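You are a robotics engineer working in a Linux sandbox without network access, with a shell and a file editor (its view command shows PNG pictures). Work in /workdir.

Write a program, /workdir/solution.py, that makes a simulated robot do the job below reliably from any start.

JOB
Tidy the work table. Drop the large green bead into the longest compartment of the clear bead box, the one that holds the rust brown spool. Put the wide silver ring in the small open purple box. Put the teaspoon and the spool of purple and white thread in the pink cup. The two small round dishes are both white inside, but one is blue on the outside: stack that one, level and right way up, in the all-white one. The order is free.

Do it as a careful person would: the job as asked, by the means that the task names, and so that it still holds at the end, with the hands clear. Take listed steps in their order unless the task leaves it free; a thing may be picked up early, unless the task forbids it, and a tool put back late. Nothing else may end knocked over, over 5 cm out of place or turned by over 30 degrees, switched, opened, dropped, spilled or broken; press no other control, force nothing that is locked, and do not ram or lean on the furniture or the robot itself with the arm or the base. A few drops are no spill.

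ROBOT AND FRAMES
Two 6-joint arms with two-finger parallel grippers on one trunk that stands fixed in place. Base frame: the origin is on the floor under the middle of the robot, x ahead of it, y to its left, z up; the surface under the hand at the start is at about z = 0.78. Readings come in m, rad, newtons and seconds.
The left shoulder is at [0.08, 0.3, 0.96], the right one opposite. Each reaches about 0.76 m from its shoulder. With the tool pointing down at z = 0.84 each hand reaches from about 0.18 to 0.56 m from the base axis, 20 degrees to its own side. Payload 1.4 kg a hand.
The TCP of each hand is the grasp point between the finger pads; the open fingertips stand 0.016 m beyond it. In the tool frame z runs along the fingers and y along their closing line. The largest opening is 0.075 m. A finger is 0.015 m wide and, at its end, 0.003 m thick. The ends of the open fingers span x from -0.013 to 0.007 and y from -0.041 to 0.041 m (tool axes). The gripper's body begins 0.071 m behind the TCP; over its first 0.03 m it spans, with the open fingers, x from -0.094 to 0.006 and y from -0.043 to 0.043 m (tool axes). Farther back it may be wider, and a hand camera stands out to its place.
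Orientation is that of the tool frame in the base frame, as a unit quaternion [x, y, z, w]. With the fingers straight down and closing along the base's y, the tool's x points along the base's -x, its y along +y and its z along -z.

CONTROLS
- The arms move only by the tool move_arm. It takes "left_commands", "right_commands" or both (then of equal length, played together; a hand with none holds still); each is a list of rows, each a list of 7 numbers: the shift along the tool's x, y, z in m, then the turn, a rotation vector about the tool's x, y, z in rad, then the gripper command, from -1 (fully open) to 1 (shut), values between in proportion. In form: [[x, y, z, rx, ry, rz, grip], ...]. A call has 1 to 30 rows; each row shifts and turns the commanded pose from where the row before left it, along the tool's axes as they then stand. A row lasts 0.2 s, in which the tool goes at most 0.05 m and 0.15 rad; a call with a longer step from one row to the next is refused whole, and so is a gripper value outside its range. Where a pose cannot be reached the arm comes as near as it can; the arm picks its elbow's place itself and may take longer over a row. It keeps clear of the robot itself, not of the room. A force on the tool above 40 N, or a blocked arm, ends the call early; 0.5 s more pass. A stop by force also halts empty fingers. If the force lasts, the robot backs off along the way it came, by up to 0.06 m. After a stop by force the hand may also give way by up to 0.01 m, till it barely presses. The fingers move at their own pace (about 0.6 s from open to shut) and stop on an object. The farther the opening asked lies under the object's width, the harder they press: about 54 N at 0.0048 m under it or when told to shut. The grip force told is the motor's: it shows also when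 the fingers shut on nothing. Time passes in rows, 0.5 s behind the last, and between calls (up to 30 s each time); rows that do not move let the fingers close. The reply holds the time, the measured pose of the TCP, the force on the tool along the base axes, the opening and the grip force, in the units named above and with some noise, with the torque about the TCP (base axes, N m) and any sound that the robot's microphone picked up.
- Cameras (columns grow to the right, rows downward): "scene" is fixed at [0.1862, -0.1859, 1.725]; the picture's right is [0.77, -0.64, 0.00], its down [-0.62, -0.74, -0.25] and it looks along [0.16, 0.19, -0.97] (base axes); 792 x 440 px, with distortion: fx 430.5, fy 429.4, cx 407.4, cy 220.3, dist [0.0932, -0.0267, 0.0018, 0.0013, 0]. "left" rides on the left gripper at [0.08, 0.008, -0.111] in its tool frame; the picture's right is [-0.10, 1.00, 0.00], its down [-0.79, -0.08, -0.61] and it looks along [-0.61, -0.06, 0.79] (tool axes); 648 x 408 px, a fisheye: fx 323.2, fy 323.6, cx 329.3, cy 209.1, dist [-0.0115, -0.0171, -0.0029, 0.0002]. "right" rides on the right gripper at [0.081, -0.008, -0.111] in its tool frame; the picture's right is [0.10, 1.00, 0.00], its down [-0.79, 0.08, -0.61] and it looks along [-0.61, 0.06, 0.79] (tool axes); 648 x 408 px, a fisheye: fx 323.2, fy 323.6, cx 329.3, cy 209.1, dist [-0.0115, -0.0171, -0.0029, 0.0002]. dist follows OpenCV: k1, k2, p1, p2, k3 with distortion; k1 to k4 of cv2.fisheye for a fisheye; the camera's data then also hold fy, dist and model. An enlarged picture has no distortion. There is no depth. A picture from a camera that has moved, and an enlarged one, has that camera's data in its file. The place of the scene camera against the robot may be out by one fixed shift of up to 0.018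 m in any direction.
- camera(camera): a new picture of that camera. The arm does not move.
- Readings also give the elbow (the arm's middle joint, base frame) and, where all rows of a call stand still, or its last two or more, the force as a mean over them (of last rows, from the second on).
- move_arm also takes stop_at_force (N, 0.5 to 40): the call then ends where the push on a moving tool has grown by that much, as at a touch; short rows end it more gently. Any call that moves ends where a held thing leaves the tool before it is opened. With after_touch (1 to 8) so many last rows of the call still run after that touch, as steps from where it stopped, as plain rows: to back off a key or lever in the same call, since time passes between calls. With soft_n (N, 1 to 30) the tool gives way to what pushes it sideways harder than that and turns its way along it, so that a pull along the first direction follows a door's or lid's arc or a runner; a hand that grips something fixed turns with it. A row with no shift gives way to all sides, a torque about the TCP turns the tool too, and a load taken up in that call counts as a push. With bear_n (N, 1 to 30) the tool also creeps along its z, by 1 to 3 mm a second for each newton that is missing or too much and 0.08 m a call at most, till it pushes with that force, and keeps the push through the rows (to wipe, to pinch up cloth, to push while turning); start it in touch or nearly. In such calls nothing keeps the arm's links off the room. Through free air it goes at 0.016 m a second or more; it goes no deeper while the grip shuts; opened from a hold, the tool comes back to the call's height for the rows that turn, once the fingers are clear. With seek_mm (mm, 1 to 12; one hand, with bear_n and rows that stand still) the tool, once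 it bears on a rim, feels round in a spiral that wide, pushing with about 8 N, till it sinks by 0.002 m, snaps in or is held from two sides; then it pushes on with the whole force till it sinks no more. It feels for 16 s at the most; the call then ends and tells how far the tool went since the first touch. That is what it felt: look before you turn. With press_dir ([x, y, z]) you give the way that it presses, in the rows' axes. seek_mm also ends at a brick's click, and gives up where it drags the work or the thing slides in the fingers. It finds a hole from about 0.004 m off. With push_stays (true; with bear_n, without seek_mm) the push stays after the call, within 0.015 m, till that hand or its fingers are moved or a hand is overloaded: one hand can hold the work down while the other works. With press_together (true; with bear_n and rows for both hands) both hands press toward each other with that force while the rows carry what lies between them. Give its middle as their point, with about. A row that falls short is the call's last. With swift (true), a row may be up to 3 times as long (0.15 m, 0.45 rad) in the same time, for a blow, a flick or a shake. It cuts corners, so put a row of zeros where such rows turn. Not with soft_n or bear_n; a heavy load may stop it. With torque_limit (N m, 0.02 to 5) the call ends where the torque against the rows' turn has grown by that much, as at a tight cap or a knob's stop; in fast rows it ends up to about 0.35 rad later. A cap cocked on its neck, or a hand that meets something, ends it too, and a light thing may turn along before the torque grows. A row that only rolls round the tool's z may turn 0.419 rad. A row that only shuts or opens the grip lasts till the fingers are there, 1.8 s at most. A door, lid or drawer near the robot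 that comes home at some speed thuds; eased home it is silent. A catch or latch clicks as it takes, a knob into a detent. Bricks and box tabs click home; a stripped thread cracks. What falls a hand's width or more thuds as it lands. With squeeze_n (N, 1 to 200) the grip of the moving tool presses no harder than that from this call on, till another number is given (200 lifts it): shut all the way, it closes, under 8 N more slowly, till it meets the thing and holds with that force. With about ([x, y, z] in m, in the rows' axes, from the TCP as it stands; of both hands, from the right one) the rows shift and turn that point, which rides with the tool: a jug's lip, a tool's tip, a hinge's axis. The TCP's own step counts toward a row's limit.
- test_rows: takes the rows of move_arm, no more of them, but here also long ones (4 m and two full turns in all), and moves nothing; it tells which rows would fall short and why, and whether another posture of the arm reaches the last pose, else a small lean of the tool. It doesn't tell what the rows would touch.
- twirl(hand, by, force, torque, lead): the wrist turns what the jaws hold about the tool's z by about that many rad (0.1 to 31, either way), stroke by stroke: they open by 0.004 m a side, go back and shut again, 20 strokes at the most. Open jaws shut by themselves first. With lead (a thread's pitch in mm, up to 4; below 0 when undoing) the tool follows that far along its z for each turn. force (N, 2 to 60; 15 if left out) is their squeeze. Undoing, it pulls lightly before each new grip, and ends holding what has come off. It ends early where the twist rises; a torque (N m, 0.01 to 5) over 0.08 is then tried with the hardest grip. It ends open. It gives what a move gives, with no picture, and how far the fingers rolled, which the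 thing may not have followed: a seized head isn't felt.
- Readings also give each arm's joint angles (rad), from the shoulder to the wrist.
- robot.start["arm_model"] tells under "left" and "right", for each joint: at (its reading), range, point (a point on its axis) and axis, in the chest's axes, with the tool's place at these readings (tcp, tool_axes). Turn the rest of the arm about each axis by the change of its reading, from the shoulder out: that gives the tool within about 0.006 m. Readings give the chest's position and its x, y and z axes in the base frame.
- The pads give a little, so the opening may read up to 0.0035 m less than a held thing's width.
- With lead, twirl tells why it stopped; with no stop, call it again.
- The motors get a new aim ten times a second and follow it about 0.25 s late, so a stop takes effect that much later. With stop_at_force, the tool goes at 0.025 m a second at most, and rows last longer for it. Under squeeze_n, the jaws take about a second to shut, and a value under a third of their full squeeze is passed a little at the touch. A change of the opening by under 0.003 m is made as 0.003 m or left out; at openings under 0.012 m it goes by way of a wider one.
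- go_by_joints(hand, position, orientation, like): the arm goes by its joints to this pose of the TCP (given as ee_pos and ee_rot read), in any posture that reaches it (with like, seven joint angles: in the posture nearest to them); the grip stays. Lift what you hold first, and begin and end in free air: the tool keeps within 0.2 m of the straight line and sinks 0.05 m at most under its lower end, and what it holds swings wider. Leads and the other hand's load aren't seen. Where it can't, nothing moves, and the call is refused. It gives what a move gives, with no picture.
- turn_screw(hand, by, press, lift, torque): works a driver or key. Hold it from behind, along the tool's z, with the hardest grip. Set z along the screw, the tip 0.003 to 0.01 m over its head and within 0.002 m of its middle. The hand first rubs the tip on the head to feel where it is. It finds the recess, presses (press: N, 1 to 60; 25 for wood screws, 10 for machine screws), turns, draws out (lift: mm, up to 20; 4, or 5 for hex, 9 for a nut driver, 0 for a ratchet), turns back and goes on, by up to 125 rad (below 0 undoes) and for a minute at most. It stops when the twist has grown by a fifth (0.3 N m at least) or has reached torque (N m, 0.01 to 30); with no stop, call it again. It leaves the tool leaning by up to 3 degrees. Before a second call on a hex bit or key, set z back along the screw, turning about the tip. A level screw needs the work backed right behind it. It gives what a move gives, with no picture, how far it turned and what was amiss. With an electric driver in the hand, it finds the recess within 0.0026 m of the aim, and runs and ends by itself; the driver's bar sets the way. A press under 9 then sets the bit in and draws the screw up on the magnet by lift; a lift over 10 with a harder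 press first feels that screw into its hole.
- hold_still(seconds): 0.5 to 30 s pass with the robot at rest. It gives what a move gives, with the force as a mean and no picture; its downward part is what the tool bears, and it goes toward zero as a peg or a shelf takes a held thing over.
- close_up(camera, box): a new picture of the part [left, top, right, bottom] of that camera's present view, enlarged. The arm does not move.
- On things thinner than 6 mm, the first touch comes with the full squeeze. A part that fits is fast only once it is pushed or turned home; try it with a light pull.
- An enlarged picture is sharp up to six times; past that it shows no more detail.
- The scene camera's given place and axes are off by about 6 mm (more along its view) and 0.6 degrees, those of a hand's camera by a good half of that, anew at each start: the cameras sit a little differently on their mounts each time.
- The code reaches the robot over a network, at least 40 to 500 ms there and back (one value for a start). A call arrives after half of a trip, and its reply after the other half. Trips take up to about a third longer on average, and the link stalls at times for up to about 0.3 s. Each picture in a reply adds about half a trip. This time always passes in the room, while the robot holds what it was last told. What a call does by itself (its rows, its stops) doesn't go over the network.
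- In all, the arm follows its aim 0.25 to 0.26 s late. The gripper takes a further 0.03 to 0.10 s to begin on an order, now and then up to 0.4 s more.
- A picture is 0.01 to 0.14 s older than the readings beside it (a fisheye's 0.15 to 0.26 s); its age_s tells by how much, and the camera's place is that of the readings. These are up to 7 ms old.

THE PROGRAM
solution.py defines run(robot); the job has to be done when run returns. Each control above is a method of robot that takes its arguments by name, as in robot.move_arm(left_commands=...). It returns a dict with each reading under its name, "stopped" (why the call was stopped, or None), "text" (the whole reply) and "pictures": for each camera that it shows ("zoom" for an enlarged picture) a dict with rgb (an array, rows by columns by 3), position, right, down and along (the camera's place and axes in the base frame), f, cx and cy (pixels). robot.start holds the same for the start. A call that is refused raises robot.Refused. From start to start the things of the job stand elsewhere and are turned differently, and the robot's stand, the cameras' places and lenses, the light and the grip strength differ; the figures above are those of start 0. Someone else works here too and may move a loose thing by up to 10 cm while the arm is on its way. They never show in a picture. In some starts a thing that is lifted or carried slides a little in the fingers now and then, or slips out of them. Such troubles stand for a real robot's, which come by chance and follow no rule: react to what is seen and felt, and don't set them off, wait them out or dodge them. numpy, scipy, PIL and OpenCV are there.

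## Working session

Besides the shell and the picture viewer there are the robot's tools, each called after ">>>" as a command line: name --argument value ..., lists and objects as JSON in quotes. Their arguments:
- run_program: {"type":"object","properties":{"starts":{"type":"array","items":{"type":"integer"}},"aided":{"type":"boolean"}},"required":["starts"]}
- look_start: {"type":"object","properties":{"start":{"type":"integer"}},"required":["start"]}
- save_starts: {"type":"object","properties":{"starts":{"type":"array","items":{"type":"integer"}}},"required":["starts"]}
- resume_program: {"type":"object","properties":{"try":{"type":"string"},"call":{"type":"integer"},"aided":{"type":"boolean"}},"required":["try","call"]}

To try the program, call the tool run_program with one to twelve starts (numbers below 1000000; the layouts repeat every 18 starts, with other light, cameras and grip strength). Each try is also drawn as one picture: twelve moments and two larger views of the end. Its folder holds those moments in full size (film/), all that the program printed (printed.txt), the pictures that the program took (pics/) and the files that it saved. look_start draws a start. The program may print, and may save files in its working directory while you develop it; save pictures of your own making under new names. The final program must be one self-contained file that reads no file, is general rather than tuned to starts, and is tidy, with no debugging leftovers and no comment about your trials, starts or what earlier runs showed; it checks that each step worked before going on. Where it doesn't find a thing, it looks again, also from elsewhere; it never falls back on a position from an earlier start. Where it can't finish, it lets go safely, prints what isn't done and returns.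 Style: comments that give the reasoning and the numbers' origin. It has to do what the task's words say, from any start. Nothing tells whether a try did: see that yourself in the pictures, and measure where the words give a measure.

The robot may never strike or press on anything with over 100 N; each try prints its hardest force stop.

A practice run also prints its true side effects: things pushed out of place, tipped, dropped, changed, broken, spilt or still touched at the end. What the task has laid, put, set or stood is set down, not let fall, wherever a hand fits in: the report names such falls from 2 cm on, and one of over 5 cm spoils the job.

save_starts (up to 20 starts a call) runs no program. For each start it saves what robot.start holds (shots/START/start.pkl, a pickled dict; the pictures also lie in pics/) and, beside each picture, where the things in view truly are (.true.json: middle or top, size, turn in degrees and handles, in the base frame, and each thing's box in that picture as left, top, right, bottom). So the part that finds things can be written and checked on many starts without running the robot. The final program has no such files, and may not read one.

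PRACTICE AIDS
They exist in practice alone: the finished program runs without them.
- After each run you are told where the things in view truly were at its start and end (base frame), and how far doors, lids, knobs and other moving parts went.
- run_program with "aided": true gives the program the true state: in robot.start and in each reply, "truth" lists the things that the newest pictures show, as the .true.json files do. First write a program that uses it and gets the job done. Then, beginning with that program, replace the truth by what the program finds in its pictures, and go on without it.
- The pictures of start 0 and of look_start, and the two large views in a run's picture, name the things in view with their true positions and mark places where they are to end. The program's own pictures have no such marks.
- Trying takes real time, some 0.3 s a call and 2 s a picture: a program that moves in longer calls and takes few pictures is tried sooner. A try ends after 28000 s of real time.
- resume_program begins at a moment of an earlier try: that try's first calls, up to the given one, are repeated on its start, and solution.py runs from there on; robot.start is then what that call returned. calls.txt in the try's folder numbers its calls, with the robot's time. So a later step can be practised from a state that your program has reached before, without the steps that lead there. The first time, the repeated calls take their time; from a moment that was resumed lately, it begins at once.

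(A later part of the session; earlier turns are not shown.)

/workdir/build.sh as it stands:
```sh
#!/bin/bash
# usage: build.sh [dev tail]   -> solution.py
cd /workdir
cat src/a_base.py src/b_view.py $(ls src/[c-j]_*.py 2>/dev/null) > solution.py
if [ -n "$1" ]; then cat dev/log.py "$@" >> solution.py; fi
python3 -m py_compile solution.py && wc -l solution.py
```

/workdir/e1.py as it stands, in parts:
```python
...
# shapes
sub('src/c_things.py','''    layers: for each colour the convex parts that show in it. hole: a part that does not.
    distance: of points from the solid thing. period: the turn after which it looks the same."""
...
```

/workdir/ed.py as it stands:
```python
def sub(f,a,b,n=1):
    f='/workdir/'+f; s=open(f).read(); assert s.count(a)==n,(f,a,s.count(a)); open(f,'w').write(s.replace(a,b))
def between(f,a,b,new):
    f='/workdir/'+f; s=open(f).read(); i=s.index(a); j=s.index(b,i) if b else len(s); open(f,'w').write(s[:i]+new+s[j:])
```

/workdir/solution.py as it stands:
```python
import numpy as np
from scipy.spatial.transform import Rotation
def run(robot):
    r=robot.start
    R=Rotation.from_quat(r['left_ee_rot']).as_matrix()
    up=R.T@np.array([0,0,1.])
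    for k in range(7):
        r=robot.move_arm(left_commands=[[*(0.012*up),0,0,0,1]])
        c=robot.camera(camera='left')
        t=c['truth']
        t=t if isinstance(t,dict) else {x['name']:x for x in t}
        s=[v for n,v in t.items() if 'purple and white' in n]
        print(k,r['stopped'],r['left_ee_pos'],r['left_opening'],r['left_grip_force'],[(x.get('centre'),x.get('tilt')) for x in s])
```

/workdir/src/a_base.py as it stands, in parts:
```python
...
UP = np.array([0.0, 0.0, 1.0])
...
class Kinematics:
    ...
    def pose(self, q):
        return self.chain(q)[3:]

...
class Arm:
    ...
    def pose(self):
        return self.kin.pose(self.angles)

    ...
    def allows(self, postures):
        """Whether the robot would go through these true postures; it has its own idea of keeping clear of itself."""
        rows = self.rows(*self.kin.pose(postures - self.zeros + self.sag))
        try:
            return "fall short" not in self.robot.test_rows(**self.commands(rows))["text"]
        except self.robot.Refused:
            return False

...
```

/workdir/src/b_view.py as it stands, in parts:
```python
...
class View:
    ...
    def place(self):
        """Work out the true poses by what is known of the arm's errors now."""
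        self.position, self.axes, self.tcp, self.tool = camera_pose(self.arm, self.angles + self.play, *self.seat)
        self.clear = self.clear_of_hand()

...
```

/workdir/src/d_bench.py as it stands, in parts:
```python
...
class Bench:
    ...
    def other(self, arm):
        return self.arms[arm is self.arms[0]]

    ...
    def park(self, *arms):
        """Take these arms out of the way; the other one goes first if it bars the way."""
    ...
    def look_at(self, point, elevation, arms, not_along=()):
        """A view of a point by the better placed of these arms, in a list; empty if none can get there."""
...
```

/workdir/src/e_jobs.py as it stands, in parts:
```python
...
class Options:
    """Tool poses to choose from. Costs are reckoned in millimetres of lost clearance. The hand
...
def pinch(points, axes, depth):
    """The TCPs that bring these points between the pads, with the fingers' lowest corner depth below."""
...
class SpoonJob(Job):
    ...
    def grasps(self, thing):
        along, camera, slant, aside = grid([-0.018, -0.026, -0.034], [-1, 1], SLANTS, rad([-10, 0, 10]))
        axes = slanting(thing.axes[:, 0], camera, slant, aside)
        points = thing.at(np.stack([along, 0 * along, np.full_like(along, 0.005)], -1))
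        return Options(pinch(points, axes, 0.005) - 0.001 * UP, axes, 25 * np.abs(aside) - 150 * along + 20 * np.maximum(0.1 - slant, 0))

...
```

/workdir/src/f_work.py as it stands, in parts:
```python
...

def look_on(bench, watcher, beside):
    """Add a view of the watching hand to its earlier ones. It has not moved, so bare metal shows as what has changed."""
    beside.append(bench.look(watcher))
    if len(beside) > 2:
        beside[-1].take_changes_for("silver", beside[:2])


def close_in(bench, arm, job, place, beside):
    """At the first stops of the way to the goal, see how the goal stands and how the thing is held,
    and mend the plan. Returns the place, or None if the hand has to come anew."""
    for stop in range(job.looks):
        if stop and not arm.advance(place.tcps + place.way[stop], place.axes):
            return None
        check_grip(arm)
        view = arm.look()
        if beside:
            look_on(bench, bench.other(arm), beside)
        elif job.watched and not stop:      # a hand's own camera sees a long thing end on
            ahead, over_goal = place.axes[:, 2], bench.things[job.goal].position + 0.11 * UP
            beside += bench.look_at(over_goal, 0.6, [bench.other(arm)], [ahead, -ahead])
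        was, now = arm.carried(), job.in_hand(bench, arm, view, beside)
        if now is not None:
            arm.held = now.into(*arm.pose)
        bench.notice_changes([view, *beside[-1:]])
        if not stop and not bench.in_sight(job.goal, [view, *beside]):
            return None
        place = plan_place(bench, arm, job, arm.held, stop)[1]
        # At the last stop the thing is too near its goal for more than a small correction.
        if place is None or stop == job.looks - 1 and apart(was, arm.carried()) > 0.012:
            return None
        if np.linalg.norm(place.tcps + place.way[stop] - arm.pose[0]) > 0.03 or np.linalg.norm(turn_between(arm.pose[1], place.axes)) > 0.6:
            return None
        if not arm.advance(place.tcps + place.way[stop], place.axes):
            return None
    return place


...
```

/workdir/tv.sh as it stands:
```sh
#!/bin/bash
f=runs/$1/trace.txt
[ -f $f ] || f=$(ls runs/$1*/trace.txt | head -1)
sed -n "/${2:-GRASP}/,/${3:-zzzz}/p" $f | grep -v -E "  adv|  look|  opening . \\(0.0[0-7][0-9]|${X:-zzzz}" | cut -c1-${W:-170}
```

>>> resume_program --try "019_start1" --call 186 --aided true

```text
start 1: the program ran to its end; ended at 335 s after 14 calls; force stops 0; side effects: purple spool is still touched; picture: runs/020_start1/film.png
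truly, at the start (base frame, m): large green ceramic bead middle [0.443, 0.047, 0.787], turned -102.0 degrees; long cell of the bead box top [0.66, 0.1, 0.786], turned -90.0 degrees; wide silver ring middle [0.458, 0.284, 0.783], turned -92.0 degrees; flat bracelet box middle [0.374, 0.21, 0.793], turned -48.0 degrees; bead spoon middle [0.312, 0.058, 0.787], turned 5.0 degrees; weighing cup middle [0.436, -0.024, 0.818], turned 176.0 degrees; spool of purple and white waxed thread middle [0.333, -0.04, 0.799], turned 86.0 degrees; dish for finished pieces middle [0.658, -0.185, 0.814], turned -90.0 degrees; trinket dish middle [0.392, -0.229, 0.792], turned -148.0 degrees; bead scale tare button middle [0.554, -0.24, 0.803], slid to -0.0 (shut 0.0, open 0.002); start key of the ultrasonic cleaner middle [0.583, -0.39, 0.831], slid to -0.0 (shut 0.0, open 0.002); silver flower link middle [0.609, 0.199, 0.789], turned -114.0 degrees; silver flower link middle [0.608, 0.185, 0.787], turned -48.0 degrees; silver flower link middle [0.622, 0.206, 0.788], turned -42.0 degrees; ultrasonic cleaner middle [0.666, -0.39, 0.833], turned -90.0 degrees; bead scale middle [0.64, -0.185, 0.793], turned -90.0 degrees
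truly, at the end (base frame, m): large green ceramic bead middle [0.65, 0.033, 0.795], turned 102.0 degrees; long cell of the bead box top [0.66, 0.1, 0.786], turned -90.0 degrees; flat bracelet box middle [0.319, 0.163, 0.793], turned -48.0 degrees; bead spoon middle [0.312, 0.058, 0.787], turned 5.0 degrees; weighing cup middle [0.436, -0.024, 0.818], turned 176.0 degrees; spool of purple and white waxed thread middle [0.328, -0.035, 0.859], turned 85.0 degrees; dish for finished pieces middle [0.392, -0.228, 0.803], turned -70.0 degrees; trinket dish middle [0.392, -0.229, 0.792], turned -148.0 degrees; pale pink glass bead middle [0.605, -0.003, 0.791], turned -15.0 degrees; pale pink glass bead middle [0.605, 0.006, 0.791], turned -94.0 degrees; pale pink glass bead middle [0.605, 0.016, 0.791], turned -79.0 degrees; pale pink glass bead middle [0.609, 0.0, 0.799], turned 115.0 degrees; pale pink glass bead middle [0.613, -0.01, 0.791], turned -136.0 degrees; pale pink glass bead middle [0.618, 0.006, 0.799], turned 125.0 degrees; pale pink glass bead middle [0.618, -0.005, 0.798], turned -17.0 degrees; pale pink glass bead middle [0.623, -0.01, 0.791], turned 116.0 degrees
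truly, parts that move: bead scale tare button slides from 0 (shut) to 2 (open) mm: -0 at the start, -0 to -0 on the way, -0 at the end; start key of the ultrasonic cleaner slides from 0 (shut) to 2 (open) mm: -0 at the start, -0 to -0 on the way, -0 at the end; lid of the ultrasonic cleaner turns from 0 (shut) to 102 (open) degrees: -0 at the start, -0 to -0 on the way, -0 at the end; start key of the UV lamp slides from 0 (shut) to 2 (open) mm: -0 at the start, -0 to -0 on the way, -0 at the end; tray of the UV lamp slides from 0 (shut) to 92 (open) mm: 0 at the start, 0 to 0 on the way, 0 at the end
0 None [0.3316, 0.0007, 0.8071] 0.0377 21.8 [([0.33, -0.038, 0.8], 1)]
1 None [0.3288, 0.0037, 0.8163] 0.0385 0.1 [([0.325, -0.033, 0.799], 1)]
2 None [0.329, 0.003, 0.8287] 0.0372 23.1 [([0.326, -0.034, 0.812], 1)]
3 None [0.3299, 0.0025, 0.8407] 0.0372 22.3 [([0.327, -0.035, 0.824], 1)]
4 None [0.3297, 0.0026, 0.8526] 0.0372 22.9 [([0.327, -0.034, 0.835], 1)]
5 None [0.3299, 0.003, 0.8646] 0.0372 23.1 [([0.327, -0.034, 0.847], 1)]
6 None [0.331, 0.0019, 0.876] 0.0372 23.2 [([0.328, -0.035, 0.859], 1)]
```

```bash
cd /workdir && cat > /tmp/e2.py <<'EOF'
exec(open('ed.py').read())
A,B,C,D,E,F=['src/%s.py'%n for n in ('a_base','b_view','c_things','d_bench','e_jobs','f_work')]
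sub(F,'''        elif job.watched and not stop:      # a hand's own camera sees a long thing end on
            ahead, over_goal = place.axes[:, 2], bench.things[job.goal].position + 0.11 * UP
            beside += bench.look_at(over_goal, 0.6, [bench.other(arm)], [ahead, -ahead])
''','''        elif job.watched and not stop:
            beside += post_watcher(bench, arm, bench.things[job.goal].position + 0.11 * UP)
''')
sub(F,'''def look_on(bench, watcher, beside):''','''def post_watcher(bench, arm, point):
    """A hand's own camera sees a long thing end on, so the other hand comes to look at this point from
    the side, from where it leaves the first one room to go on. Returns its view, in a list, if it can."""
    watcher, ahead = bench.other(arm), arm.pose[1][:, 2]
    for _ in range(3):
        views = bench.look_at(point, 0.6, [watcher], [ahead, -ahead])
        if not views or arm.allows(np.array(arm.ahead)):
            return views
        watcher.shunned.append((watcher.intended, np.inf))
    bench.park(watcher)
    return []


def look_on(bench, watcher, beside):''')
sub(E,'''        return Options(pinch(points, axes, 0.005) - 0.001 * UP, axes, 25''','''        # The fingertips just touch the table; when the hand leans, the lower one does.
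        higher = self.opening / 2 * np.abs(np.sin(aside)) - 0.001
        return Options(pinch(points, axes, 0.005) + higher[:, None] * UP, axes, 25''')
EOF
python3 /tmp/e2.py && ./build.sh dev/full.py
```

```text
2132 solution.py
```

>>> run_program --starts '[6,9,10,12,14,15]' --aided true

```text
start 6: the program ran to its end; ended at 433 s after 248 calls; force stops 0; side effects: none; picture: runs/021_start6/film.png
truly, at the start (base frame, m): large green ceramic bead middle [0.5, 0.172, 0.787], turned 150.0 degrees; long cell of the bead box top [0.66, 0.1, 0.786], turned -90.0 degrees; wide silver ring middle [0.435, 0.302, 0.783], turned -149.0 degrees; flat bracelet box middle [0.379, 0.181, 0.793], turned 6.0 degrees; bead spoon middle [0.326, -0.028, 0.787], turned -121.0 degrees; weighing cup middle [0.462, -0.042, 0.818], turned -172.0 degrees; spool of purple and white waxed thread middle [0.344, -0.196, 0.799], turned -16.0 degrees; dish for finished pieces middle [0.658, -0.185, 0.814], turned -90.0 degrees; trinket dish middle [0.344, -0.365, 0.792], turned -89.0 degrees; bead scale tare button middle [0.554, -0.24, 0.803], slid to -0.0 (shut 0.0, open 0.002); silver flower link middle [0.611, 0.207, 0.787], turned -10.0 degrees; silver flower link middle [0.609, 0.199, 0.789], turned -114.0 degrees; silver flower link middle [0.608, 0.185, 0.787], turned -48.0 degrees; silver flower link middle [0.622, 0.206, 0.788], turned -42.0 degrees; silver flower link middle [0.619, 0.195, 0.788], turned -70.0 degrees; ultrasonic cleaner middle [0.666, -0.39, 0.833], turned -90.0 degrees
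truly, at the end (base frame, m): large green ceramic bead middle [0.668, 0.032, 0.793], turned -101.0 degrees; long cell of the bead box top [0.66, 0.1, 0.786], turned -90.0 degrees; wide silver ring middle [0.376, 0.181, 0.786], turned -60.0 degrees; flat bracelet box middle [0.379, 0.181, 0.793], turned 6.0 degrees; bead spoon middle [0.496, -0.034, 0.851], turned -168.0 degrees; weighing cup middle [0.462, -0.042, 0.818], turned -172.0 degrees; spool of purple and white waxed thread middle [0.458, -0.044, 0.829], turned -163.0 degrees; dish for finished pieces middle [0.345, -0.36, 0.803], turned -21.0 degrees; trinket dish middle [0.344, -0.365, 0.792], turned -89.0 degrees; jar of wooden beads middle [0.565, -0.54, 0.829], turned -90.0 degrees; jar of turquoise glass beads middle [0.565, -0.635, 0.829], turned -90.0 degrees; start key of the ultrasonic cleaner middle [0.583, -0.39, 0.831], slid to -0.0 (shut 0.0, open 0.002); mould of pink resin gel middle [0.555, 0.7, 0.788], turned -90.0 degrees; tray of the UV lamp middle [0.615, 0.565, 0.802], slid to 0.0 (shut 0.0, open 0.092); UV resin lamp middle [0.645, 0.565, 0.824], turned -90.0 degrees; bead scale tare button middle [0.554, -0.24, 0.803], slid to -0.0 (shut 0.0, open 0.002)
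truly, parts that move: bead scale tare button slides from 0 (shut) to 2 (open) mm: -0 at the start, -0 to -0 on the way, -0 at the end; lid of the ultrasonic cleaner turns from 0 (shut) to 102 (open) degrees: -0 at the start, -0 to -0 on the way, -0 at the end; start key of the ultrasonic cleaner slides from 0 (shut) to 2 (open) mm: -0 at the start, -0 to -0 on the way, -0 at the end; start key of the UV lamp slides from 0 (shut) to 2 (open) mm: -0 at the start, -0 to -0 on the way, -0 at the end; tray of the UV lamp slides from 0 (shut) to 92 (open) mm: 0 at the start, 0 to 0 on the way, 0 at the end
The bead is in the bead box.
The ring is in the purple box.
The blue dish is in the white dish.
The spool is in the cup.
The spoon is in the cup.
calls 248 cpu 88

start 9: the program ran to its end; ended at 1130 s after 642 calls; force stops 0; side effects: none; picture: runs/021_start9/film.png
truly, at the start (base frame, m): large green ceramic bead middle [0.529, 0.307, 0.787], turned -86.0 degrees; long cell of the bead box top [0.71, 0.15, 0.786], turned -90.0 degrees; wide silver ring middle [0.485, 0.303, 0.783], turned 1.0 degrees; flat bracelet box middle [0.42, 0.218, 0.793], turned 0.0 degrees; bead spoon middle [0.361, 0.089, 0.787], turned 31.0 degrees; weighing cup middle [0.488, -0.044, 0.818], turned -72.0 degrees; spool of purple and white waxed thread middle [0.372, -0.094, 0.799], turned 100.0 degrees; dish for finished pieces middle [0.708, -0.135, 0.814], turned -90.0 degrees; trinket dish middle [0.425, -0.241, 0.792], turned -44.0 degrees; start key of the ultrasonic cleaner middle [0.633, -0.34, 0.831], slid to -0.0 (shut 0.0, open 0.002); bead scale tare button middle [0.604, -0.19, 0.803], slid to -0.0 (shut 0.0, open 0.002); brass bangle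 middle [0.43, 0.75, 0.784], turned -90.0 degrees; lid middle [0.615, -0.49, 0.874], turned -90.0 degrees; jar of wooden beads middle [0.615, -0.49, 0.829], turned -90.0 degrees; ultrasonic cleaner middle [0.716, -0.34, 0.833], turned -90.0 degrees; lid of the ultrasonic cleaner middle [0.729, -0.34, 0.89], turned to -0.0 degrees (shut 0.0, open 102.0)
truly, at the end (base frame, m): large green ceramic bead middle [0.702, 0.089, 0.793], turned 56.0 degrees; long cell of the bead box top [0.71, 0.15, 0.786], turned -90.0 degrees; wide silver ring middle [0.42, 0.217, 0.786], turned -174.0 degrees; flat bracelet box middle [0.42, 0.218, 0.793], turned 0.0 degrees; bead spoon middle [0.483, -0.072, 0.853], turned 67.0 degrees; weighing cup middle [0.488, -0.044, 0.818], turned -73.0 degrees; spool of purple and white waxed thread middle [0.49, -0.043, 0.829], turned 88.0 degrees; dish for finished pieces middle [0.429, -0.239, 0.803], turned -87.0 degrees; trinket dish middle [0.425, -0.241, 0.792], turned -44.0 degrees; lid middle [0.615, -0.49, 0.874], turned -90.0 degrees; jar of wooden beads middle [0.615, -0.49, 0.829], turned -90.0 degrees; jar of turquoise glass beads middle [0.615, -0.585, 0.829], turned -90.0 degrees
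truly, parts that move: start key of the ultrasonic cleaner slides from 0 (shut) to 2 (open) mm: -0 at the start, -0 to -0 on the way, -0 at the end; bead scale tare button slides from 0 (shut) to 2 (open) mm: -0 at the start, -0 to -0 on the way, -0 at the end; lid of the ultrasonic cleaner turns from 0 (shut) to 102 (open) degrees: -0 at the start, -0 to -0 on the way, -0 at the end; start key of the UV lamp slides from 0 (shut) to 2 (open) mm: -0 at the start, -0 to -0 on the way, -0 at the end; tray of the UV lamp slides from 0 (shut) to 92 (open) mm: 0 at the start, 0 to 0 on the way, 0 at the end
Setback with the bead: the bead box is nowhere to be seen.
Setback with the bead: the bead box is nowhere to be seen.
Setback with the bead: the bead box is nowhere to be seen.
Setback with the bead: the bead box is nowhere to be seen.
Setback with the bead: the bead is not where it was.
Setback with the bead: the bead box is nowhere to be seen.
Setback with the bead: the bead box is nowhere to be seen.
Setback with the bead: the fingers have not closed on the bead.
The bead is in the bead box.
The ring is in the purple box.
The blue dish is in the white dish.
The spool is in the cup.
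The spoon is in the cup.
calls 642 cpu 222

start 10: the program ran to its end; ended at 676 s after 382 calls; force stops 0; side effects: none; picture: runs/021_start10/film.png
truly, at the start (base frame, m): large green ceramic bead middle [0.442, 0.18, 0.787], turned -60.0 degrees; long cell of the bead box top [0.71, 0.05, 0.786], turned -90.0 degrees; wide silver ring middle [0.403, 0.137, 0.783], turned 86.0 degrees; flat bracelet box middle [0.501, 0.07, 0.793], turned 99.0 degrees; bead spoon middle [0.342, -0.063, 0.787], turned 59.0 degrees; weighing cup middle [0.507, -0.152, 0.818], turned -177.0 degrees; spool of purple and white waxed thread middle [0.35, -0.205, 0.799], turned 20.0 degrees; dish for finished pieces middle [0.708, -0.235, 0.814], turned -90.0 degrees; trinket dish middle [0.471, -0.345, 0.792], turned 98.0 degrees; bead scale tare button middle [0.604, -0.29, 0.803], slid to -0.0 (shut 0.0, open 0.002); start key of the ultrasonic cleaner middle [0.633, -0.44, 0.831], slid to -0.0 (shut 0.0, open 0.002); bead scale middle [0.69, -0.235, 0.793], turned -90.0 degrees; silver flower link middle [0.661, 0.157, 0.787], turned -10.0 degrees; silver flower link middle [0.659, 0.149, 0.789], turned -114.0 degrees; silver flower link middle [0.658, 0.135, 0.787], turned -48.0 degrees; silver flower link middle [0.672, 0.156, 0.788], turned -42.0 degrees
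truly, at the end (base frame, m): large green ceramic bead middle [0.72, 0.001, 0.793], turned 138.0 degrees; long cell of the bead box top [0.71, 0.05, 0.786], turned -90.0 degrees; wide silver ring middle [0.503, 0.068, 0.786], turned 155.0 degrees; flat bracelet box middle [0.501, 0.07, 0.793], turned 99.0 degrees; bead spoon middle [0.522, -0.127, 0.852], turned -104.0 degrees; weighing cup middle [0.515, -0.161, 0.818], turned -177.0 degrees; spool of purple and white waxed thread middle [0.513, -0.165, 0.829], turned 77.0 degrees; dish for finished pieces middle [0.472, -0.345, 0.803], turned -90.0 degrees; trinket dish middle [0.471, -0.345, 0.792], turned 98.0 degrees; brass bangle middle [0.43, 0.65, 0.784], turned -90.0 degrees; lid middle [0.615, -0.59, 0.874], turned -90.0 degrees; jar of wooden beads middle [0.615, -0.59, 0.829], turned -90.0 degrees; lid middle [0.615, -0.685, 0.874], turned -90.0 degrees; start key of the ultrasonic cleaner middle [0.633, -0.44, 0.831], slid to -0.0 (shut 0.0, open 0.002); mould of pink resin gel middle [0.605, 0.65, 0.788], turned -90.0 degrees; jar of turquoise glass beads middle [0.615, -0.685, 0.829], turned -90.0 degrees
truly, parts that move: bead scale tare button slides from 0 (shut) to 2 (open) mm: -0 at the start, -0 to -0 on the way, -0 at the end; start key of the ultrasonic cleaner slides from 0 (shut) to 2 (open) mm: -0 at the start, -0 to -0 on the way, -0 at the end; start key of the UV lamp slides from 0 (shut) to 2 (open) mm: -0 at the start, -0 to -0 on the way, -0 at the end; lid of the ultrasonic cleaner turns from 0 (shut) to 102 (open) degrees: -0 at the start, -0 to -0 on the way, -0 at the end
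The bead is in the bead box.
The ring is in the purple box.
The blue dish is in the white dish.
The spool is in the cup.
The spoon is in the cup.
calls 382 cpu 107

start 12: the program ran to its end; ended at 423 s after 262 calls; force stops 0; side effects: none; picture: runs/021_start12/film.png
truly, at the start (base frame, m): large green ceramic bead middle [0.451, 0.171, 0.787], turned -69.0 degrees; long cell of the bead box top [0.61, 0.1, 0.786], turned -90.0 degrees; wide silver ring middle [0.323, 0.247, 0.783], turned -140.0 degrees; flat bracelet box middle [0.355, 0.168, 0.793], turned 62.0 degrees; bead spoon middle [0.372, 0.057, 0.787], turned -171.0 degrees; weighing cup middle [0.407, -0.092, 0.818], turned -142.0 degrees; spool of purple and white waxed thread middle [0.279, -0.033, 0.799], turned 144.0 degrees; dish for finished pieces middle [0.608, -0.185, 0.814], turned -90.0 degrees; trinket dish middle [0.369, -0.382, 0.792], turned 109.0 degrees; bead scale tare button middle [0.504, -0.24, 0.803], slid to -0.0 (shut 0.0, open 0.002); start key of the ultrasonic cleaner middle [0.533, -0.39, 0.831], slid to -0.0 (shut 0.0, open 0.002); pink thread end middle [0.501, 0.163, 0.784]; silver flower link middle [0.561, 0.207, 0.787], turned -10.0 degrees; silver flower link middle [0.559, 0.199, 0.789], turned -114.0 degrees; silver flower link middle [0.572, 0.206, 0.788], turned -42.0 degrees; silver flower link middle [0.558, 0.185, 0.787], turned -48.0 degrees
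truly, at the end (base frame, m): large green ceramic bead middle [0.618, 0.06, 0.793], turned 14.0 degrees; long cell of the bead box top [0.61, 0.1, 0.786], turned -90.0 degrees; wide silver ring middle [0.355, 0.169, 0.786], turned -109.0 degrees; flat bracelet box middle [0.355, 0.168, 0.793], turned 62.0 degrees; bead spoon middle [0.434, -0.088, 0.853], turned -157.0 degrees; weighing cup middle [0.407, -0.095, 0.818], turned -142.0 degrees; spool of purple and white waxed thread middle [0.406, -0.098, 0.829], turned 172.0 degrees; dish for finished pieces middle [0.367, -0.383, 0.803], turned -48.0 degrees; trinket dish middle [0.369, -0.382, 0.792], turned 109.0 degrees; lid middle [0.515, -0.635, 0.874], turned -90.0 degrees; jar of wooden beads middle [0.515, -0.54, 0.829], turned -90.0 degrees; jar of turquoise glass beads middle [0.515, -0.635, 0.829], turned -90.0 degrees; start key of the ultrasonic cleaner middle [0.533, -0.39, 0.831], slid to -0.0 (shut 0.0, open 0.002); tray of the UV lamp middle [0.565, 0.565, 0.802], slid to 0.0 (shut 0.0, open 0.092); UV resin lamp middle [0.595, 0.565, 0.824], turned -90.0 degrees; lid of the ultrasonic cleaner middle [0.629, -0.39, 0.89], turned to -0.0 degrees (shut 0.0, open 102.0)
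truly, parts that move: bead scale tare button slides from 0 (shut) to 2 (open) mm: -0 at the start, -0 to -0 on the way, -0 at the end; start key of the ultrasonic cleaner slides from 0 (shut) to 2 (open) mm: -0 at the start, -0 to -0 on the way, -0 at the end; lid of the ultrasonic cleaner turns from 0 (shut) to 102 (open) degrees: -0 at the start, -0 to -0 on the way, -0 at the end; start key of the UV lamp slides from 0 (shut) to 2 (open) mm: -0 at the start, -0 to -0 on the way, -0 at the end; tray of the UV lamp slides from 0 (shut) to 92 (open) mm: 0 at the start, 0 to 0 on the way, 0 at the end
The bead is in the bead box.
The ring is in the purple box.
The blue dish is in the white dish.
The spool is in the cup.
The spoon is in the cup.
calls 262 cpu 90

start 14: the program ran to its end; ended at 442 s after 267 calls; force stops 0; side effects: none; picture: runs/021_start14/film.png
truly, at the start (base frame, m): large green ceramic bead middle [0.487, 0.258, 0.787], turned 49.0 degrees; long cell of the bead box top [0.71, 0.1, 0.786], turned -90.0 degrees; wide silver ring middle [0.481, 0.342, 0.783], turned -96.0 degrees; flat bracelet box middle [0.368, 0.238, 0.793], turned -141.0 degrees; bead spoon middle [0.333, 0.055, 0.787], turned -116.0 degrees; weighing cup middle [0.504, -0.018, 0.818], turned 162.0 degrees; spool of purple and white waxed thread middle [0.342, -0.162, 0.799], turned -157.0 degrees; dish for finished pieces middle [0.708, -0.185, 0.814], turned -90.0 degrees; trinket dish middle [0.41, -0.343, 0.792], turned -133.0 degrees; bead scale tare button middle [0.604, -0.24, 0.803], slid to -0.0 (shut 0.0, open 0.002); start key of the ultrasonic cleaner middle [0.633, -0.39, 0.831], slid to -0.0 (shut 0.0, open 0.002); silver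 flower link middle [0.659, 0.199, 0.789], turned -114.0 degrees; silver flower link middle [0.658, 0.185, 0.787], turned -48.0 degrees; silver flower link middle [0.672, 0.206, 0.788], turned -42.0 degrees; lid middle [0.615, -0.54, 0.874], turned -90.0 degrees; ultrasonic cleaner middle [0.716, -0.39, 0.833], turned -90.0 degrees
truly, at the end (base frame, m): large green ceramic bead middle [0.707, 0.063, 0.795], turned 54.0 degrees; long cell of the bead box top [0.71, 0.1, 0.786], turned -90.0 degrees; wide silver ring middle [0.366, 0.235, 0.786], turned 39.0 degrees; flat bracelet box middle [0.368, 0.238, 0.793], turned -141.0 degrees; bead spoon middle [0.528, -0.046, 0.85], turned 133.0 degrees; weighing cup middle [0.504, -0.018, 0.818], turned 162.0 degrees; spool of purple and white waxed thread middle [0.498, -0.014, 0.829], turned 113.0 degrees; dish for finished pieces middle [0.408, -0.345, 0.803], turned 170.0 degrees; trinket dish middle [0.409, -0.341, 0.792], turned -134.0 degrees; brass bangle middle [0.43, 0.7, 0.784], turned -90.0 degrees; lid middle [0.615, -0.54, 0.874], turned -90.0 degrees; lid middle [0.615, -0.635, 0.874], turned -90.0 degrees; jar of wooden beads middle [0.615, -0.54, 0.829], turned -90.0 degrees; jar of turquoise glass beads middle [0.615, -0.635, 0.829], turned -90.0 degrees; start key of the ultrasonic cleaner middle [0.633, -0.39, 0.831], slid to -0.0 (shut 0.0, open 0.002); start key of the UV lamp middle [0.665, 0.525, 0.869], slid to -0.0 (shut 0.0, open 0.002)
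truly, parts that move: bead scale tare button slides from 0 (shut) to 2 (open) mm: -0 at the start, -0 to -0 on the way, -0 at the end; start key of the ultrasonic cleaner slides from 0 (shut) to 2 (open) mm: -0 at the start, -0 to -0 on the way, -0 at the end; lid of the ultrasonic cleaner turns from 0 (shut) to 102 (open) degrees: -0 at the start, -0 to -0 on the way, -0 at the end; start key of the UV lamp slides from 0 (shut) to 2 (open) mm: -0 at the start, -0 to -0 on the way, -0 at the end; tray of the UV lamp slides from 0 (shut) to 92 (open) mm: 0 at the start, 0 to 0 on the way, 0 at the end
The bead is in the bead box.
The ring is in the purple box.
The blue dish is in the white dish.
The spool is in the cup.
The spoon is in the cup.
calls 267 cpu 85

start 15: the program ran to its end; ended at 646 s after 381 calls; force stops 0; side effects: none; picture: runs/021_start15/film.png
truly, at the start (base frame, m): large green ceramic bead middle [0.514, 0.074, 0.787], turned -24.0 degrees; long cell of the bead box top [0.71, 0.1, 0.786], turned -90.0 degrees; wide silver ring middle [0.378, 0.309, 0.783], turned 52.0 degrees; flat bracelet box middle [0.395, 0.224, 0.793], turned 94.0 degrees; bead spoon middle [0.47, 0.104, 0.787], turned -90.0 degrees; weighing cup middle [0.386, 0.006, 0.818], turned 154.0 degrees; spool of purple and white waxed thread middle [0.423, -0.129, 0.799], turned 178.0 degrees; dish for finished pieces middle [0.708, -0.185, 0.814], turned -90.0 degrees; trinket dish middle [0.374, -0.335, 0.792], turned 14.0 degrees; bead scale tare button middle [0.604, -0.24, 0.803], slid to -0.0 (shut 0.0, open 0.002); start key of the ultrasonic cleaner middle [0.633, -0.39, 0.831], slid to -0.0 (shut 0.0, open 0.002); silver flower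 link middle [0.661, 0.207, 0.787], turned -10.0 degrees; silver flower link middle [0.659, 0.199, 0.789], turned -114.0 degrees; silver flower link middle [0.658, 0.185, 0.787], turned -48.0 degrees; silver flower link middle [0.672, 0.206, 0.788], turned -42.0 degrees; silver flower link middle [0.669, 0.195, 0.788], turned -70.0 degrees
truly, at the end (base frame, m): large green ceramic bead middle [0.699, 0.002, 0.793], turned 13.0 degrees; long cell of the bead box top [0.71, 0.1, 0.786], turned -90.0 degrees; wide silver ring middle [0.49, 0.254, 0.786], turned -127.0 degrees; flat bracelet box middle [0.487, 0.255, 0.793], turned 92.0 degrees; bead spoon middle [0.381, -0.026, 0.852], turned 84.0 degrees; weighing cup middle [0.386, 0.006, 0.818], turned 154.0 degrees; spool of purple and white waxed thread middle [0.388, 0.008, 0.829], turned 35.0 degrees; dish for finished pieces middle [0.374, -0.338, 0.803], turned 178.0 degrees; trinket dish middle [0.374, -0.335, 0.792], turned 14.0 degrees; brass bangle middle [0.43, 0.7, 0.784], turned -90.0 degrees; lid middle [0.615, -0.54, 0.874], turned -90.0 degrees; lid middle [0.615, -0.635, 0.874], turned -90.0 degrees; jar of wooden beads middle [0.615, -0.54, 0.829], turned -90.0 degrees; jar of turquoise glass beads middle [0.615, -0.635, 0.829], turned -90.0 degrees; start key of the UV lamp middle [0.665, 0.525, 0.869], slid to -0.0 (shut 0.0, open 0.002); mould of pink resin gel middle [0.605, 0.7, 0.788], turned -90.0 degrees
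truly, parts that move: bead scale tare button slides from 0 (shut) to 2 (open) mm: -0 at the start, -0 to -0 on the way, -0 at the end; start key of the ultrasonic cleaner slides from 0 (shut) to 2 (open) mm: -0 at the start, -0 to -0 on the way, -0 at the end; lid of the ultrasonic cleaner turns from 0 (shut) to 102 (open) degrees: -0 at the start, -0 to -0 on the way, -0 at the end; start key of the UV lamp slides from 0 (shut) to 2 (open) mm: -0 at the start, -0 to -0 on the way, -0 at the end
Setback with the ring: the left arm was stopped: stopped in row 6 (left hand): the held thing left the tool; the commanded pose is now the measured one.
Setback with the ring: no hand can take the ring where it lies.
Setback with the ring: no hand can take the ring where it lies.
Setback with the ring: no hand can take the ring where it lies.
Setback with the ring: no hand can take the ring where it lies.
Setback with the spoon: the left arm was stopped: stopped in row 5 (left hand): the held thing left the tool; the commanded pose is now the measured one.
Setback with the spoon: the spoon is not where it was.
Setback with the ring: no hand can take the ring where it lies.
Setback with the ring: no hand can take the ring where it lies.
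Setback with the ring: no hand can take the ring where it lies.
Setback with the ring: no hand can take the ring where it lies.
Setback with the ring: no hand can take the ring where it lies.
The bead is in the bead box.
Not done: the ring in the purple box; no hand can take the ring where it lies.
The blue dish is in the white dish.
The spool is in the cup.
The spoon is in the cup.
calls 381 cpu 119
```

```bash
cd /workdir && grep survey runs/021_start9/trace.txt | cut -c1-120; W=140 X="prospect" ./tv.sh 021_start9 GRASP "GRASP ring" | awk 'NR<14 || NR>62' 
```

```text
 48 p22  86.6 survey cup [ 0.49  -0.048  0.818] c0.92 s1.00 err(2.1 -4.0 -0.5)
 48 p22  86.6 survey purple box [0.418 0.214 0.793] c0.87 s1.00 err(-2.3 -4.5 0.0) 2
 48 p22  86.6 survey bead box [0.709 0.15  0.784] c0.75 s1.00 err(-0.7 -0.3 -2.0) 1
 48 p22  86.6 survey bead [0.526 0.305 0.787] c0.98 s1.00 err(-2.6 -2.3 0.0)
 48 p22  86.6 survey spool [ 0.374 -0.1    0.799] c0.85 s1.00 err(2.4 -5.5 0.0) 1
 48 p22  86.6 survey blue dish [ 0.71  -0.135  0.827] c0.93 s1.00 err(2.2 -0.4 13.2)
 48 p22  86.6 survey white dish [ 0.429 -0.245  0.792] c0.91 s1.00 err(4.1 -4.3 0.0)
 48 p22  86.6 survey spoon [0.361 0.085 0.787] c0.65 s1.00 err(-0.4 -4.4 0.2) 2
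 48 p22  86.6 survey ring [0.482 0.3   0.784] c0.69 s1.00 err(-2.5 -2.7 1.5)
 48 p22  86.6 GRASP bead -6 left [0.526 0.307 0.797] h0 t0 camz+111 cpu4
 52 p23 122.4 follow_up True bead [0.527 0.304 0.787] c0.98 s1.00 err(-2.4 -2.6 0.0)
 56 p24 128.1 follow_up True bead [0.527 0.305 0.787] c0.95 s1.00 err(-2.4 -2.3 0.0)
 62 p24 137.5   opening l (0.0, 25) 0.0173 23.0 [0.5273 0.3063 0.7959]
 63 p24 140.1 PLACE bead -12 [0.703 0.088 0.831] h-29 t54 camz+2 low0.818 held (-1.6 -0.0 8.9) [-0.  1.  0.] [ 0.  0. -1.] c0.00 open 0.0173
 68 p26 148.1 follow_up False bead box [0.709 0.15  0.784] c0.75 s1.00 err(-0.7 -0.3 -2.0) 1
 68 p26 148.1 find_again bead box
 85 p31 173.8 found False bead box [0.709 0.15  0.784] c0.75 s1.00 err(-0.7 -0.3 -2.0) 1
 85 p31 173.8 SETBACK in close_in the bead box is nowhere to be seen
 96 p33 197.3 RELEASE bead [0.525 0.304 0.79 ] c0.00 s0.00 err(-2.1 -2.0 -0.2) low0.783 tilt 0
100 p33 205.9 find_again bead
106 p35 214.8 found True bead [0.525 0.304 0.787] c0.83 s1.00 err(-2.1 -2.1 0.0)
108 p35 220.2 GRASP bead -7 left [0.522 0.304 0.798] h0 t12 camz+92 cpu4
340 p86 616.5 PLACE blue dish 4 [ 0.377 -0.265  0.819] h24 t46 camz+79 low0.794 held (-1.9 38.1 41.4) [-0.38  0.64  0.66] [ 0.04  0.73 -0.68
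344 p87 622.3 HOLD moved 1.6 turn 0.1 blue dish [ 0.431 -0.247  0.843] c0.78 s0.00 err(3.8 -4.8 13.4) tilt 0 1
344 p87 622.3 PLACE blue dish 5 [ 0.376 -0.264  0.819] h24 t46 camz+79 low0.794 held (-3.2 37.9 42.0) [-0.38  0.64  0.66] [ 0.05  0.73 -0.68
349 p88 628.3 RELEASE blue dish [ 0.431 -0.246  0.819] c0.00 s0.00 err(4.1 -5.7 12.3) low0.795 tilt 1
357 p90 639.2 DONE blue dish True blue dish [ 0.434 -0.244  0.814] c0.90 s0.00 err(5.3 -4.6 11.3)
359 p90 643.8 GRASP spool 1 right [ 0.38  -0.128  0.806] h101 t20 camz+132 cpu5
363 p91 653.1 follow_up True spool [ 0.375 -0.099  0.799] c0.81 s1.00 err(2.6 -5.3 0.0) 1
365 p92 656.6 follow_up True spool [ 0.375 -0.1    0.799] c0.75 s1.00 err(2.6 -5.5 0.0) 1
369 p92 663.7   opening r (0.0, 25) 0.0381 24.4 [ 0.3797 -0.1279  0.8059]
370 p92 666.0 PLACE spool 0 [ 0.491 -0.048  0.863] h-29 t64 camz-23 low0.787 held (24.8 -0.0 16.3) [ 0.94 -0.    0.34] [ 0.34  0.   -0.94] c
377 p94 676.2 HOLD moved 3.1 turn 0.6 spool [ 0.491 -0.043  0.926] c0.51 s0.99 err(3.4 -4.9 1.3) 15 tilt 84 84
377 p94 676.2 follow_up True cup [ 0.492 -0.048  0.818] c0.84 s0.95 err(3.7 -3.9 -0.5)
377 p94 676.2 PLACE spool -5 [ 0.491 -0.048  0.865] h-14 t63 camz-22 low0.787 held (25.3 -0.0 18.8) [ 0.94 -0.    0.35] [ 0.35 -0.   -0.94] 
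381 p96 682.1 HOLD moved 2.6 turn 2.0 spool [ 0.494 -0.048  0.909] c0.59 s0.98 err(3.3 -4.2 0.6) 14 tilt 82 83
381 p96 682.1 PLACE spool -0 [ 0.491 -0.048  0.864] h-14 t65 camz-27 low0.787 held (25.6 -0.0 17.9) [ 0.95 -0.    0.32] [ 0.32  0.   -0.95] 
386 p97 692.0 RELEASE spool [ 0.497 -0.049  0.835] c0.00 s0.00 err(3.6 -1.5 0.3) 20 low0.789 tilt 86
394 p99 703.7 follow_up True cup [ 0.49  -0.047  0.818] c0.80 s0.76 err(2.3 -3.3 -0.5)
394 p99 703.7 DONE spool True spool [ 0.492 -0.048  0.828] c0.00 s0.00 err(2.0 -3.0 -1.5) 43
398 p99 712.5 GRASP spoon 2 left [0.338 0.07  0.796] h32 t14 camz+127 cpu3
402 p100 722.3 follow_up True spoon [0.361 0.084 0.787] c0.56 s1.00 err(-0.3 -4.7 0.2) 1
405 p101 726.8 follow_up True spoon [0.361 0.084 0.787] c0.46 s1.00 err(-0.1 -4.8 0.2) 1
410 p101 735.1   opening l (0.0, 25) 0.007 34.9 [0.3386 0.0704 0.7979]
411 p101 737.4 PLACE spoon 0 [ 0.49  -0.059  0.892] h-90 t76 camz-51 low0.796 held (22.9 -0.0 16.7) [0.97 0.   0.24] [ 0.24  0.   -0.97] c0.
420 p104 749.0 follow_up True cup [ 0.489 -0.047  0.818] c0.84 s0.77 err(0.8 -3.4 -0.5)
420 p104 749.0 PLACE spoon -1 [ 0.489 -0.06   0.892] h-90 t76 camz-51 low0.796 held (22.9 -0.0 16.7) [0.97 0.   0.24] [ 0.24  0.   -0.97] c0
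427 p107 757.3 PLACE spoon -0 [ 0.489 -0.06   0.892] h-90 t76 camz-51 low0.796 held (22.9 -0.0 16.7) [0.97 0.   0.24] [ 0.24  0.   -0.97] c0
435 p110 766.8 HOLD moved 2.3 turn 0.4 spoon [ 0.489 -0.085  0.964] c0.79 s0.93 err(1.9 -4.6 0.6) -0 tilt 90 90
435 p110 766.8 PLACE spoon -0 [ 0.489 -0.06   0.894] h-90 t75 camz-50 low0.796 held (25.0 0.0 16.5) [0.97 0.   0.25] [ 0.25  0.   -0.97] c0.
443 p113 776.5 HOLD moved 0.6 turn 0.1 spoon [ 0.489 -0.085  0.934] c0.80 s0.86 err(2.2 -3.9 0.3) -178 tilt 90 90
443 p113 776.5 PLACE spoon 0 [ 0.489 -0.061  0.895] h-90 t75 camz-50 low0.796 held (25.3 0.0 16.2) [0.97 0.   0.25] [ 0.25  0.   -0.97] c0.0
448 p114 785.6 RELEASE spoon [ 0.488 -0.071  0.866] c0.00 s0.00 err(4.0 -1.7 -2.2) -87 low0.796 tilt 90
452 p115 791.5 follow_up True cup [ 0.488 -0.047  0.818] c0.81 s0.75 err(0.5 -3.0 -0.5)
452 p115 791.5 DONE spoon True spoon [ 0.488 -0.074  0.848] c0.00 s0.00 err(5.0 -1.8 -4.9) 12
452 p115 791.5 find_again bead
462 p117 810.0 found True bead [0.5   0.374 0.787] c0.90 s1.00 err(-3.0 -2.1 -2.0)
464 p117 814.6 GRASP bead -6 left [0.5   0.376 0.797] h0 t0 camz+111 cpu4
468 p118 825.1 follow_up True bead [0.499 0.372 0.787] c0.94 s1.00 err(-4.3 -4.3 -2.0)
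470 p119 828.5 follow_up True bead [0.499 0.371 0.787] c0.96 s1.00 err(-4.1 -4.6 -2.0)
474 p119 835.3   opening l (0.0, 25) 0.0195 24.9 [0.4997 0.3739 0.7976]
475 p119 837.8 PLACE bead -12 [0.701 0.089 0.831] h-29 t54 camz+2 low0.818 held (-2.5 -0.0 10.6) [-0.  1.  0.] [ 0.  0. -1.] c0.00 open 0.01
480 p121 846.0 follow_up False bead box [0.709 0.15  0.784] c0.75 s1.00 err(-0.7 -0.3 -2.0) 1
480 p121 846.0 find_again bead box
497 p126 871.5 found False bead box [0.709 0.15  0.784] c0.75 s1.00 err(-0.7 -0.3 -2.0) 1
497 p126 871.5 SETBACK in close_in the bead box is nowhere to be seen
508 p128 894.9 RELEASE bead [0.498 0.369 0.788] c0.00 s0.00 err(-3.3 -2.8 -2.6) low0.781 tilt 88
512 p128 903.5 find_again bead
518 p130 911.8 found True bead [0.498 0.37  0.787] c0.89 s1.00 err(-2.8 -1.5 -2.0)
520 p130 916.3 GRASP bead -6 left [0.498 0.373 0.797] h0 t0 camz+111 cpu4
524 p131 925.9 follow_up True bead [0.497 0.368 0.787] c0.91 s1.00 err(-3.8 -4.0 -2.0)
527 p132 930.3 follow_up True bead [0.498 0.368 0.787] c0.96 s1.00 err(-3.5 -3.9 -2.0)
532 p132 938.3   opening l (0.0, 25) 0.0192 24.2 [0.4972 0.3703 0.7963]
533 p132 940.8 PLACE bead -11 [0.702 0.088 0.83 ] h-29 t54 camz+2 low0.818 held (-2.2 0.0 9.3) [-0.26  0.97  0.  ] [ 0.  0. -1.] c0.00 open 
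538 p134 948.8 follow_up False bead box [0.709 0.15  0.784] c0.75 s1.00 err(-0.7 -0.3 -2.0) 1
538 p134 948.8 find_again bead box
555 p139 974.3 found False bead box [0.709 0.15  0.784] c0.75 s1.00 err(-0.7 -0.3 -2.0) 1
555 p139 974.3 SETBACK in close_in the bead box is nowhere to be seen
566 p141 997.4 RELEASE bead [0.497 0.367 0.788] c0.00 s0.00 err(-3.0 -0.9 -1.4) low0.781 tilt 89
570 p141 1006.2 find_again bead
576 p143 1014.5 found True bead [0.497 0.366 0.787] c0.88 s1.00 err(-2.7 -1.7 -2.0)
578 p143 1019.1 GRASP bead -6 left [0.496 0.368 0.797] h0 t0 camz+111 cpu4
582 p144 1027.7 follow_up True bead [0.497 0.364 0.787] c0.92 s1.00 err(-2.8 -3.5 -2.0)
584 p145 1031.1 follow_up True bead [0.498 0.365 0.787] c0.97 s1.00 err(-2.5 -3.1 -2.0)
590 p145 1040.5   opening l (0.0, 25) 0.0211 21.5 [0.4957 0.3669 0.797 ]
590 p145 1040.5 SETBACK in take the fingers have not closed on the bead
597 p145 1052.3 find_again bead
603 p147 1060.6 found True bead [0.496 0.366 0.787] c0.89 s1.00 err(-2.6 -1.9 -2.0)
605 p147 1065.2 GRASP bead -6 left [0.495 0.368 0.797] h0 t0 camz+111 cpu4
609 p148 1074.0 follow_up True bead [0.496 0.364 0.787] c0.92 s1.00 err(-2.7 -3.9 -2.0)
611 p149 1077.4 follow_up True bead [0.496 0.364 0.787] c0.96 s1.00 err(-2.5 -3.7 -2.0)
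615 p149 1084.5   opening l (0.0, 25) 0.017 22.6 [0.4947 0.3656 0.797 ]
616 p149 1087.0 PLACE bead -11 [0.702 0.089 0.831] h-29 t54 camz+2 low0.818 held (-2.0 -0.0 10.0) [-0.5   0.87  0.  ] [ 0.  0. -1.] c0.00 op
621 p151 1094.7 follow_up True bead box [0.709 0.15  0.784] c0.75 s1.00 err(-0.7 -0.3 -2.0) 1
621 p151 1094.7 PLACE bead -12 [0.702 0.089 0.831] h-29 t54 camz+2 low0.818 held (-2.0 -0.0 10.0) [-0.5   0.87  0.  ] [ 0.  0. -1.] c0.00 op
627 p153 1102.8 PLACE bead -11 [0.702 0.089 0.831] h-29 t54 camz+2 low0.818 held (-2.0 -0.0 10.0) [-0.5   0.87  0.  ] [ 0.  0. -1.] c0.00 op
632 p154 1109.4 RELEASE bead [0.71  0.085 0.826] c0.00 s0.00 err(5.4 -2.8 1.1) low0.817 tilt 39
640 p156 1122.9 follow_up True bead box [0.709 0.15  0.784] c0.75 s1.00 err(-0.7 -0.3 -2.0) 1
640 p156 1122.9 DONE bead True bead [0.704 0.089 0.793] c0.63 s1.00 err(1.9 -0.4 0.0)
```

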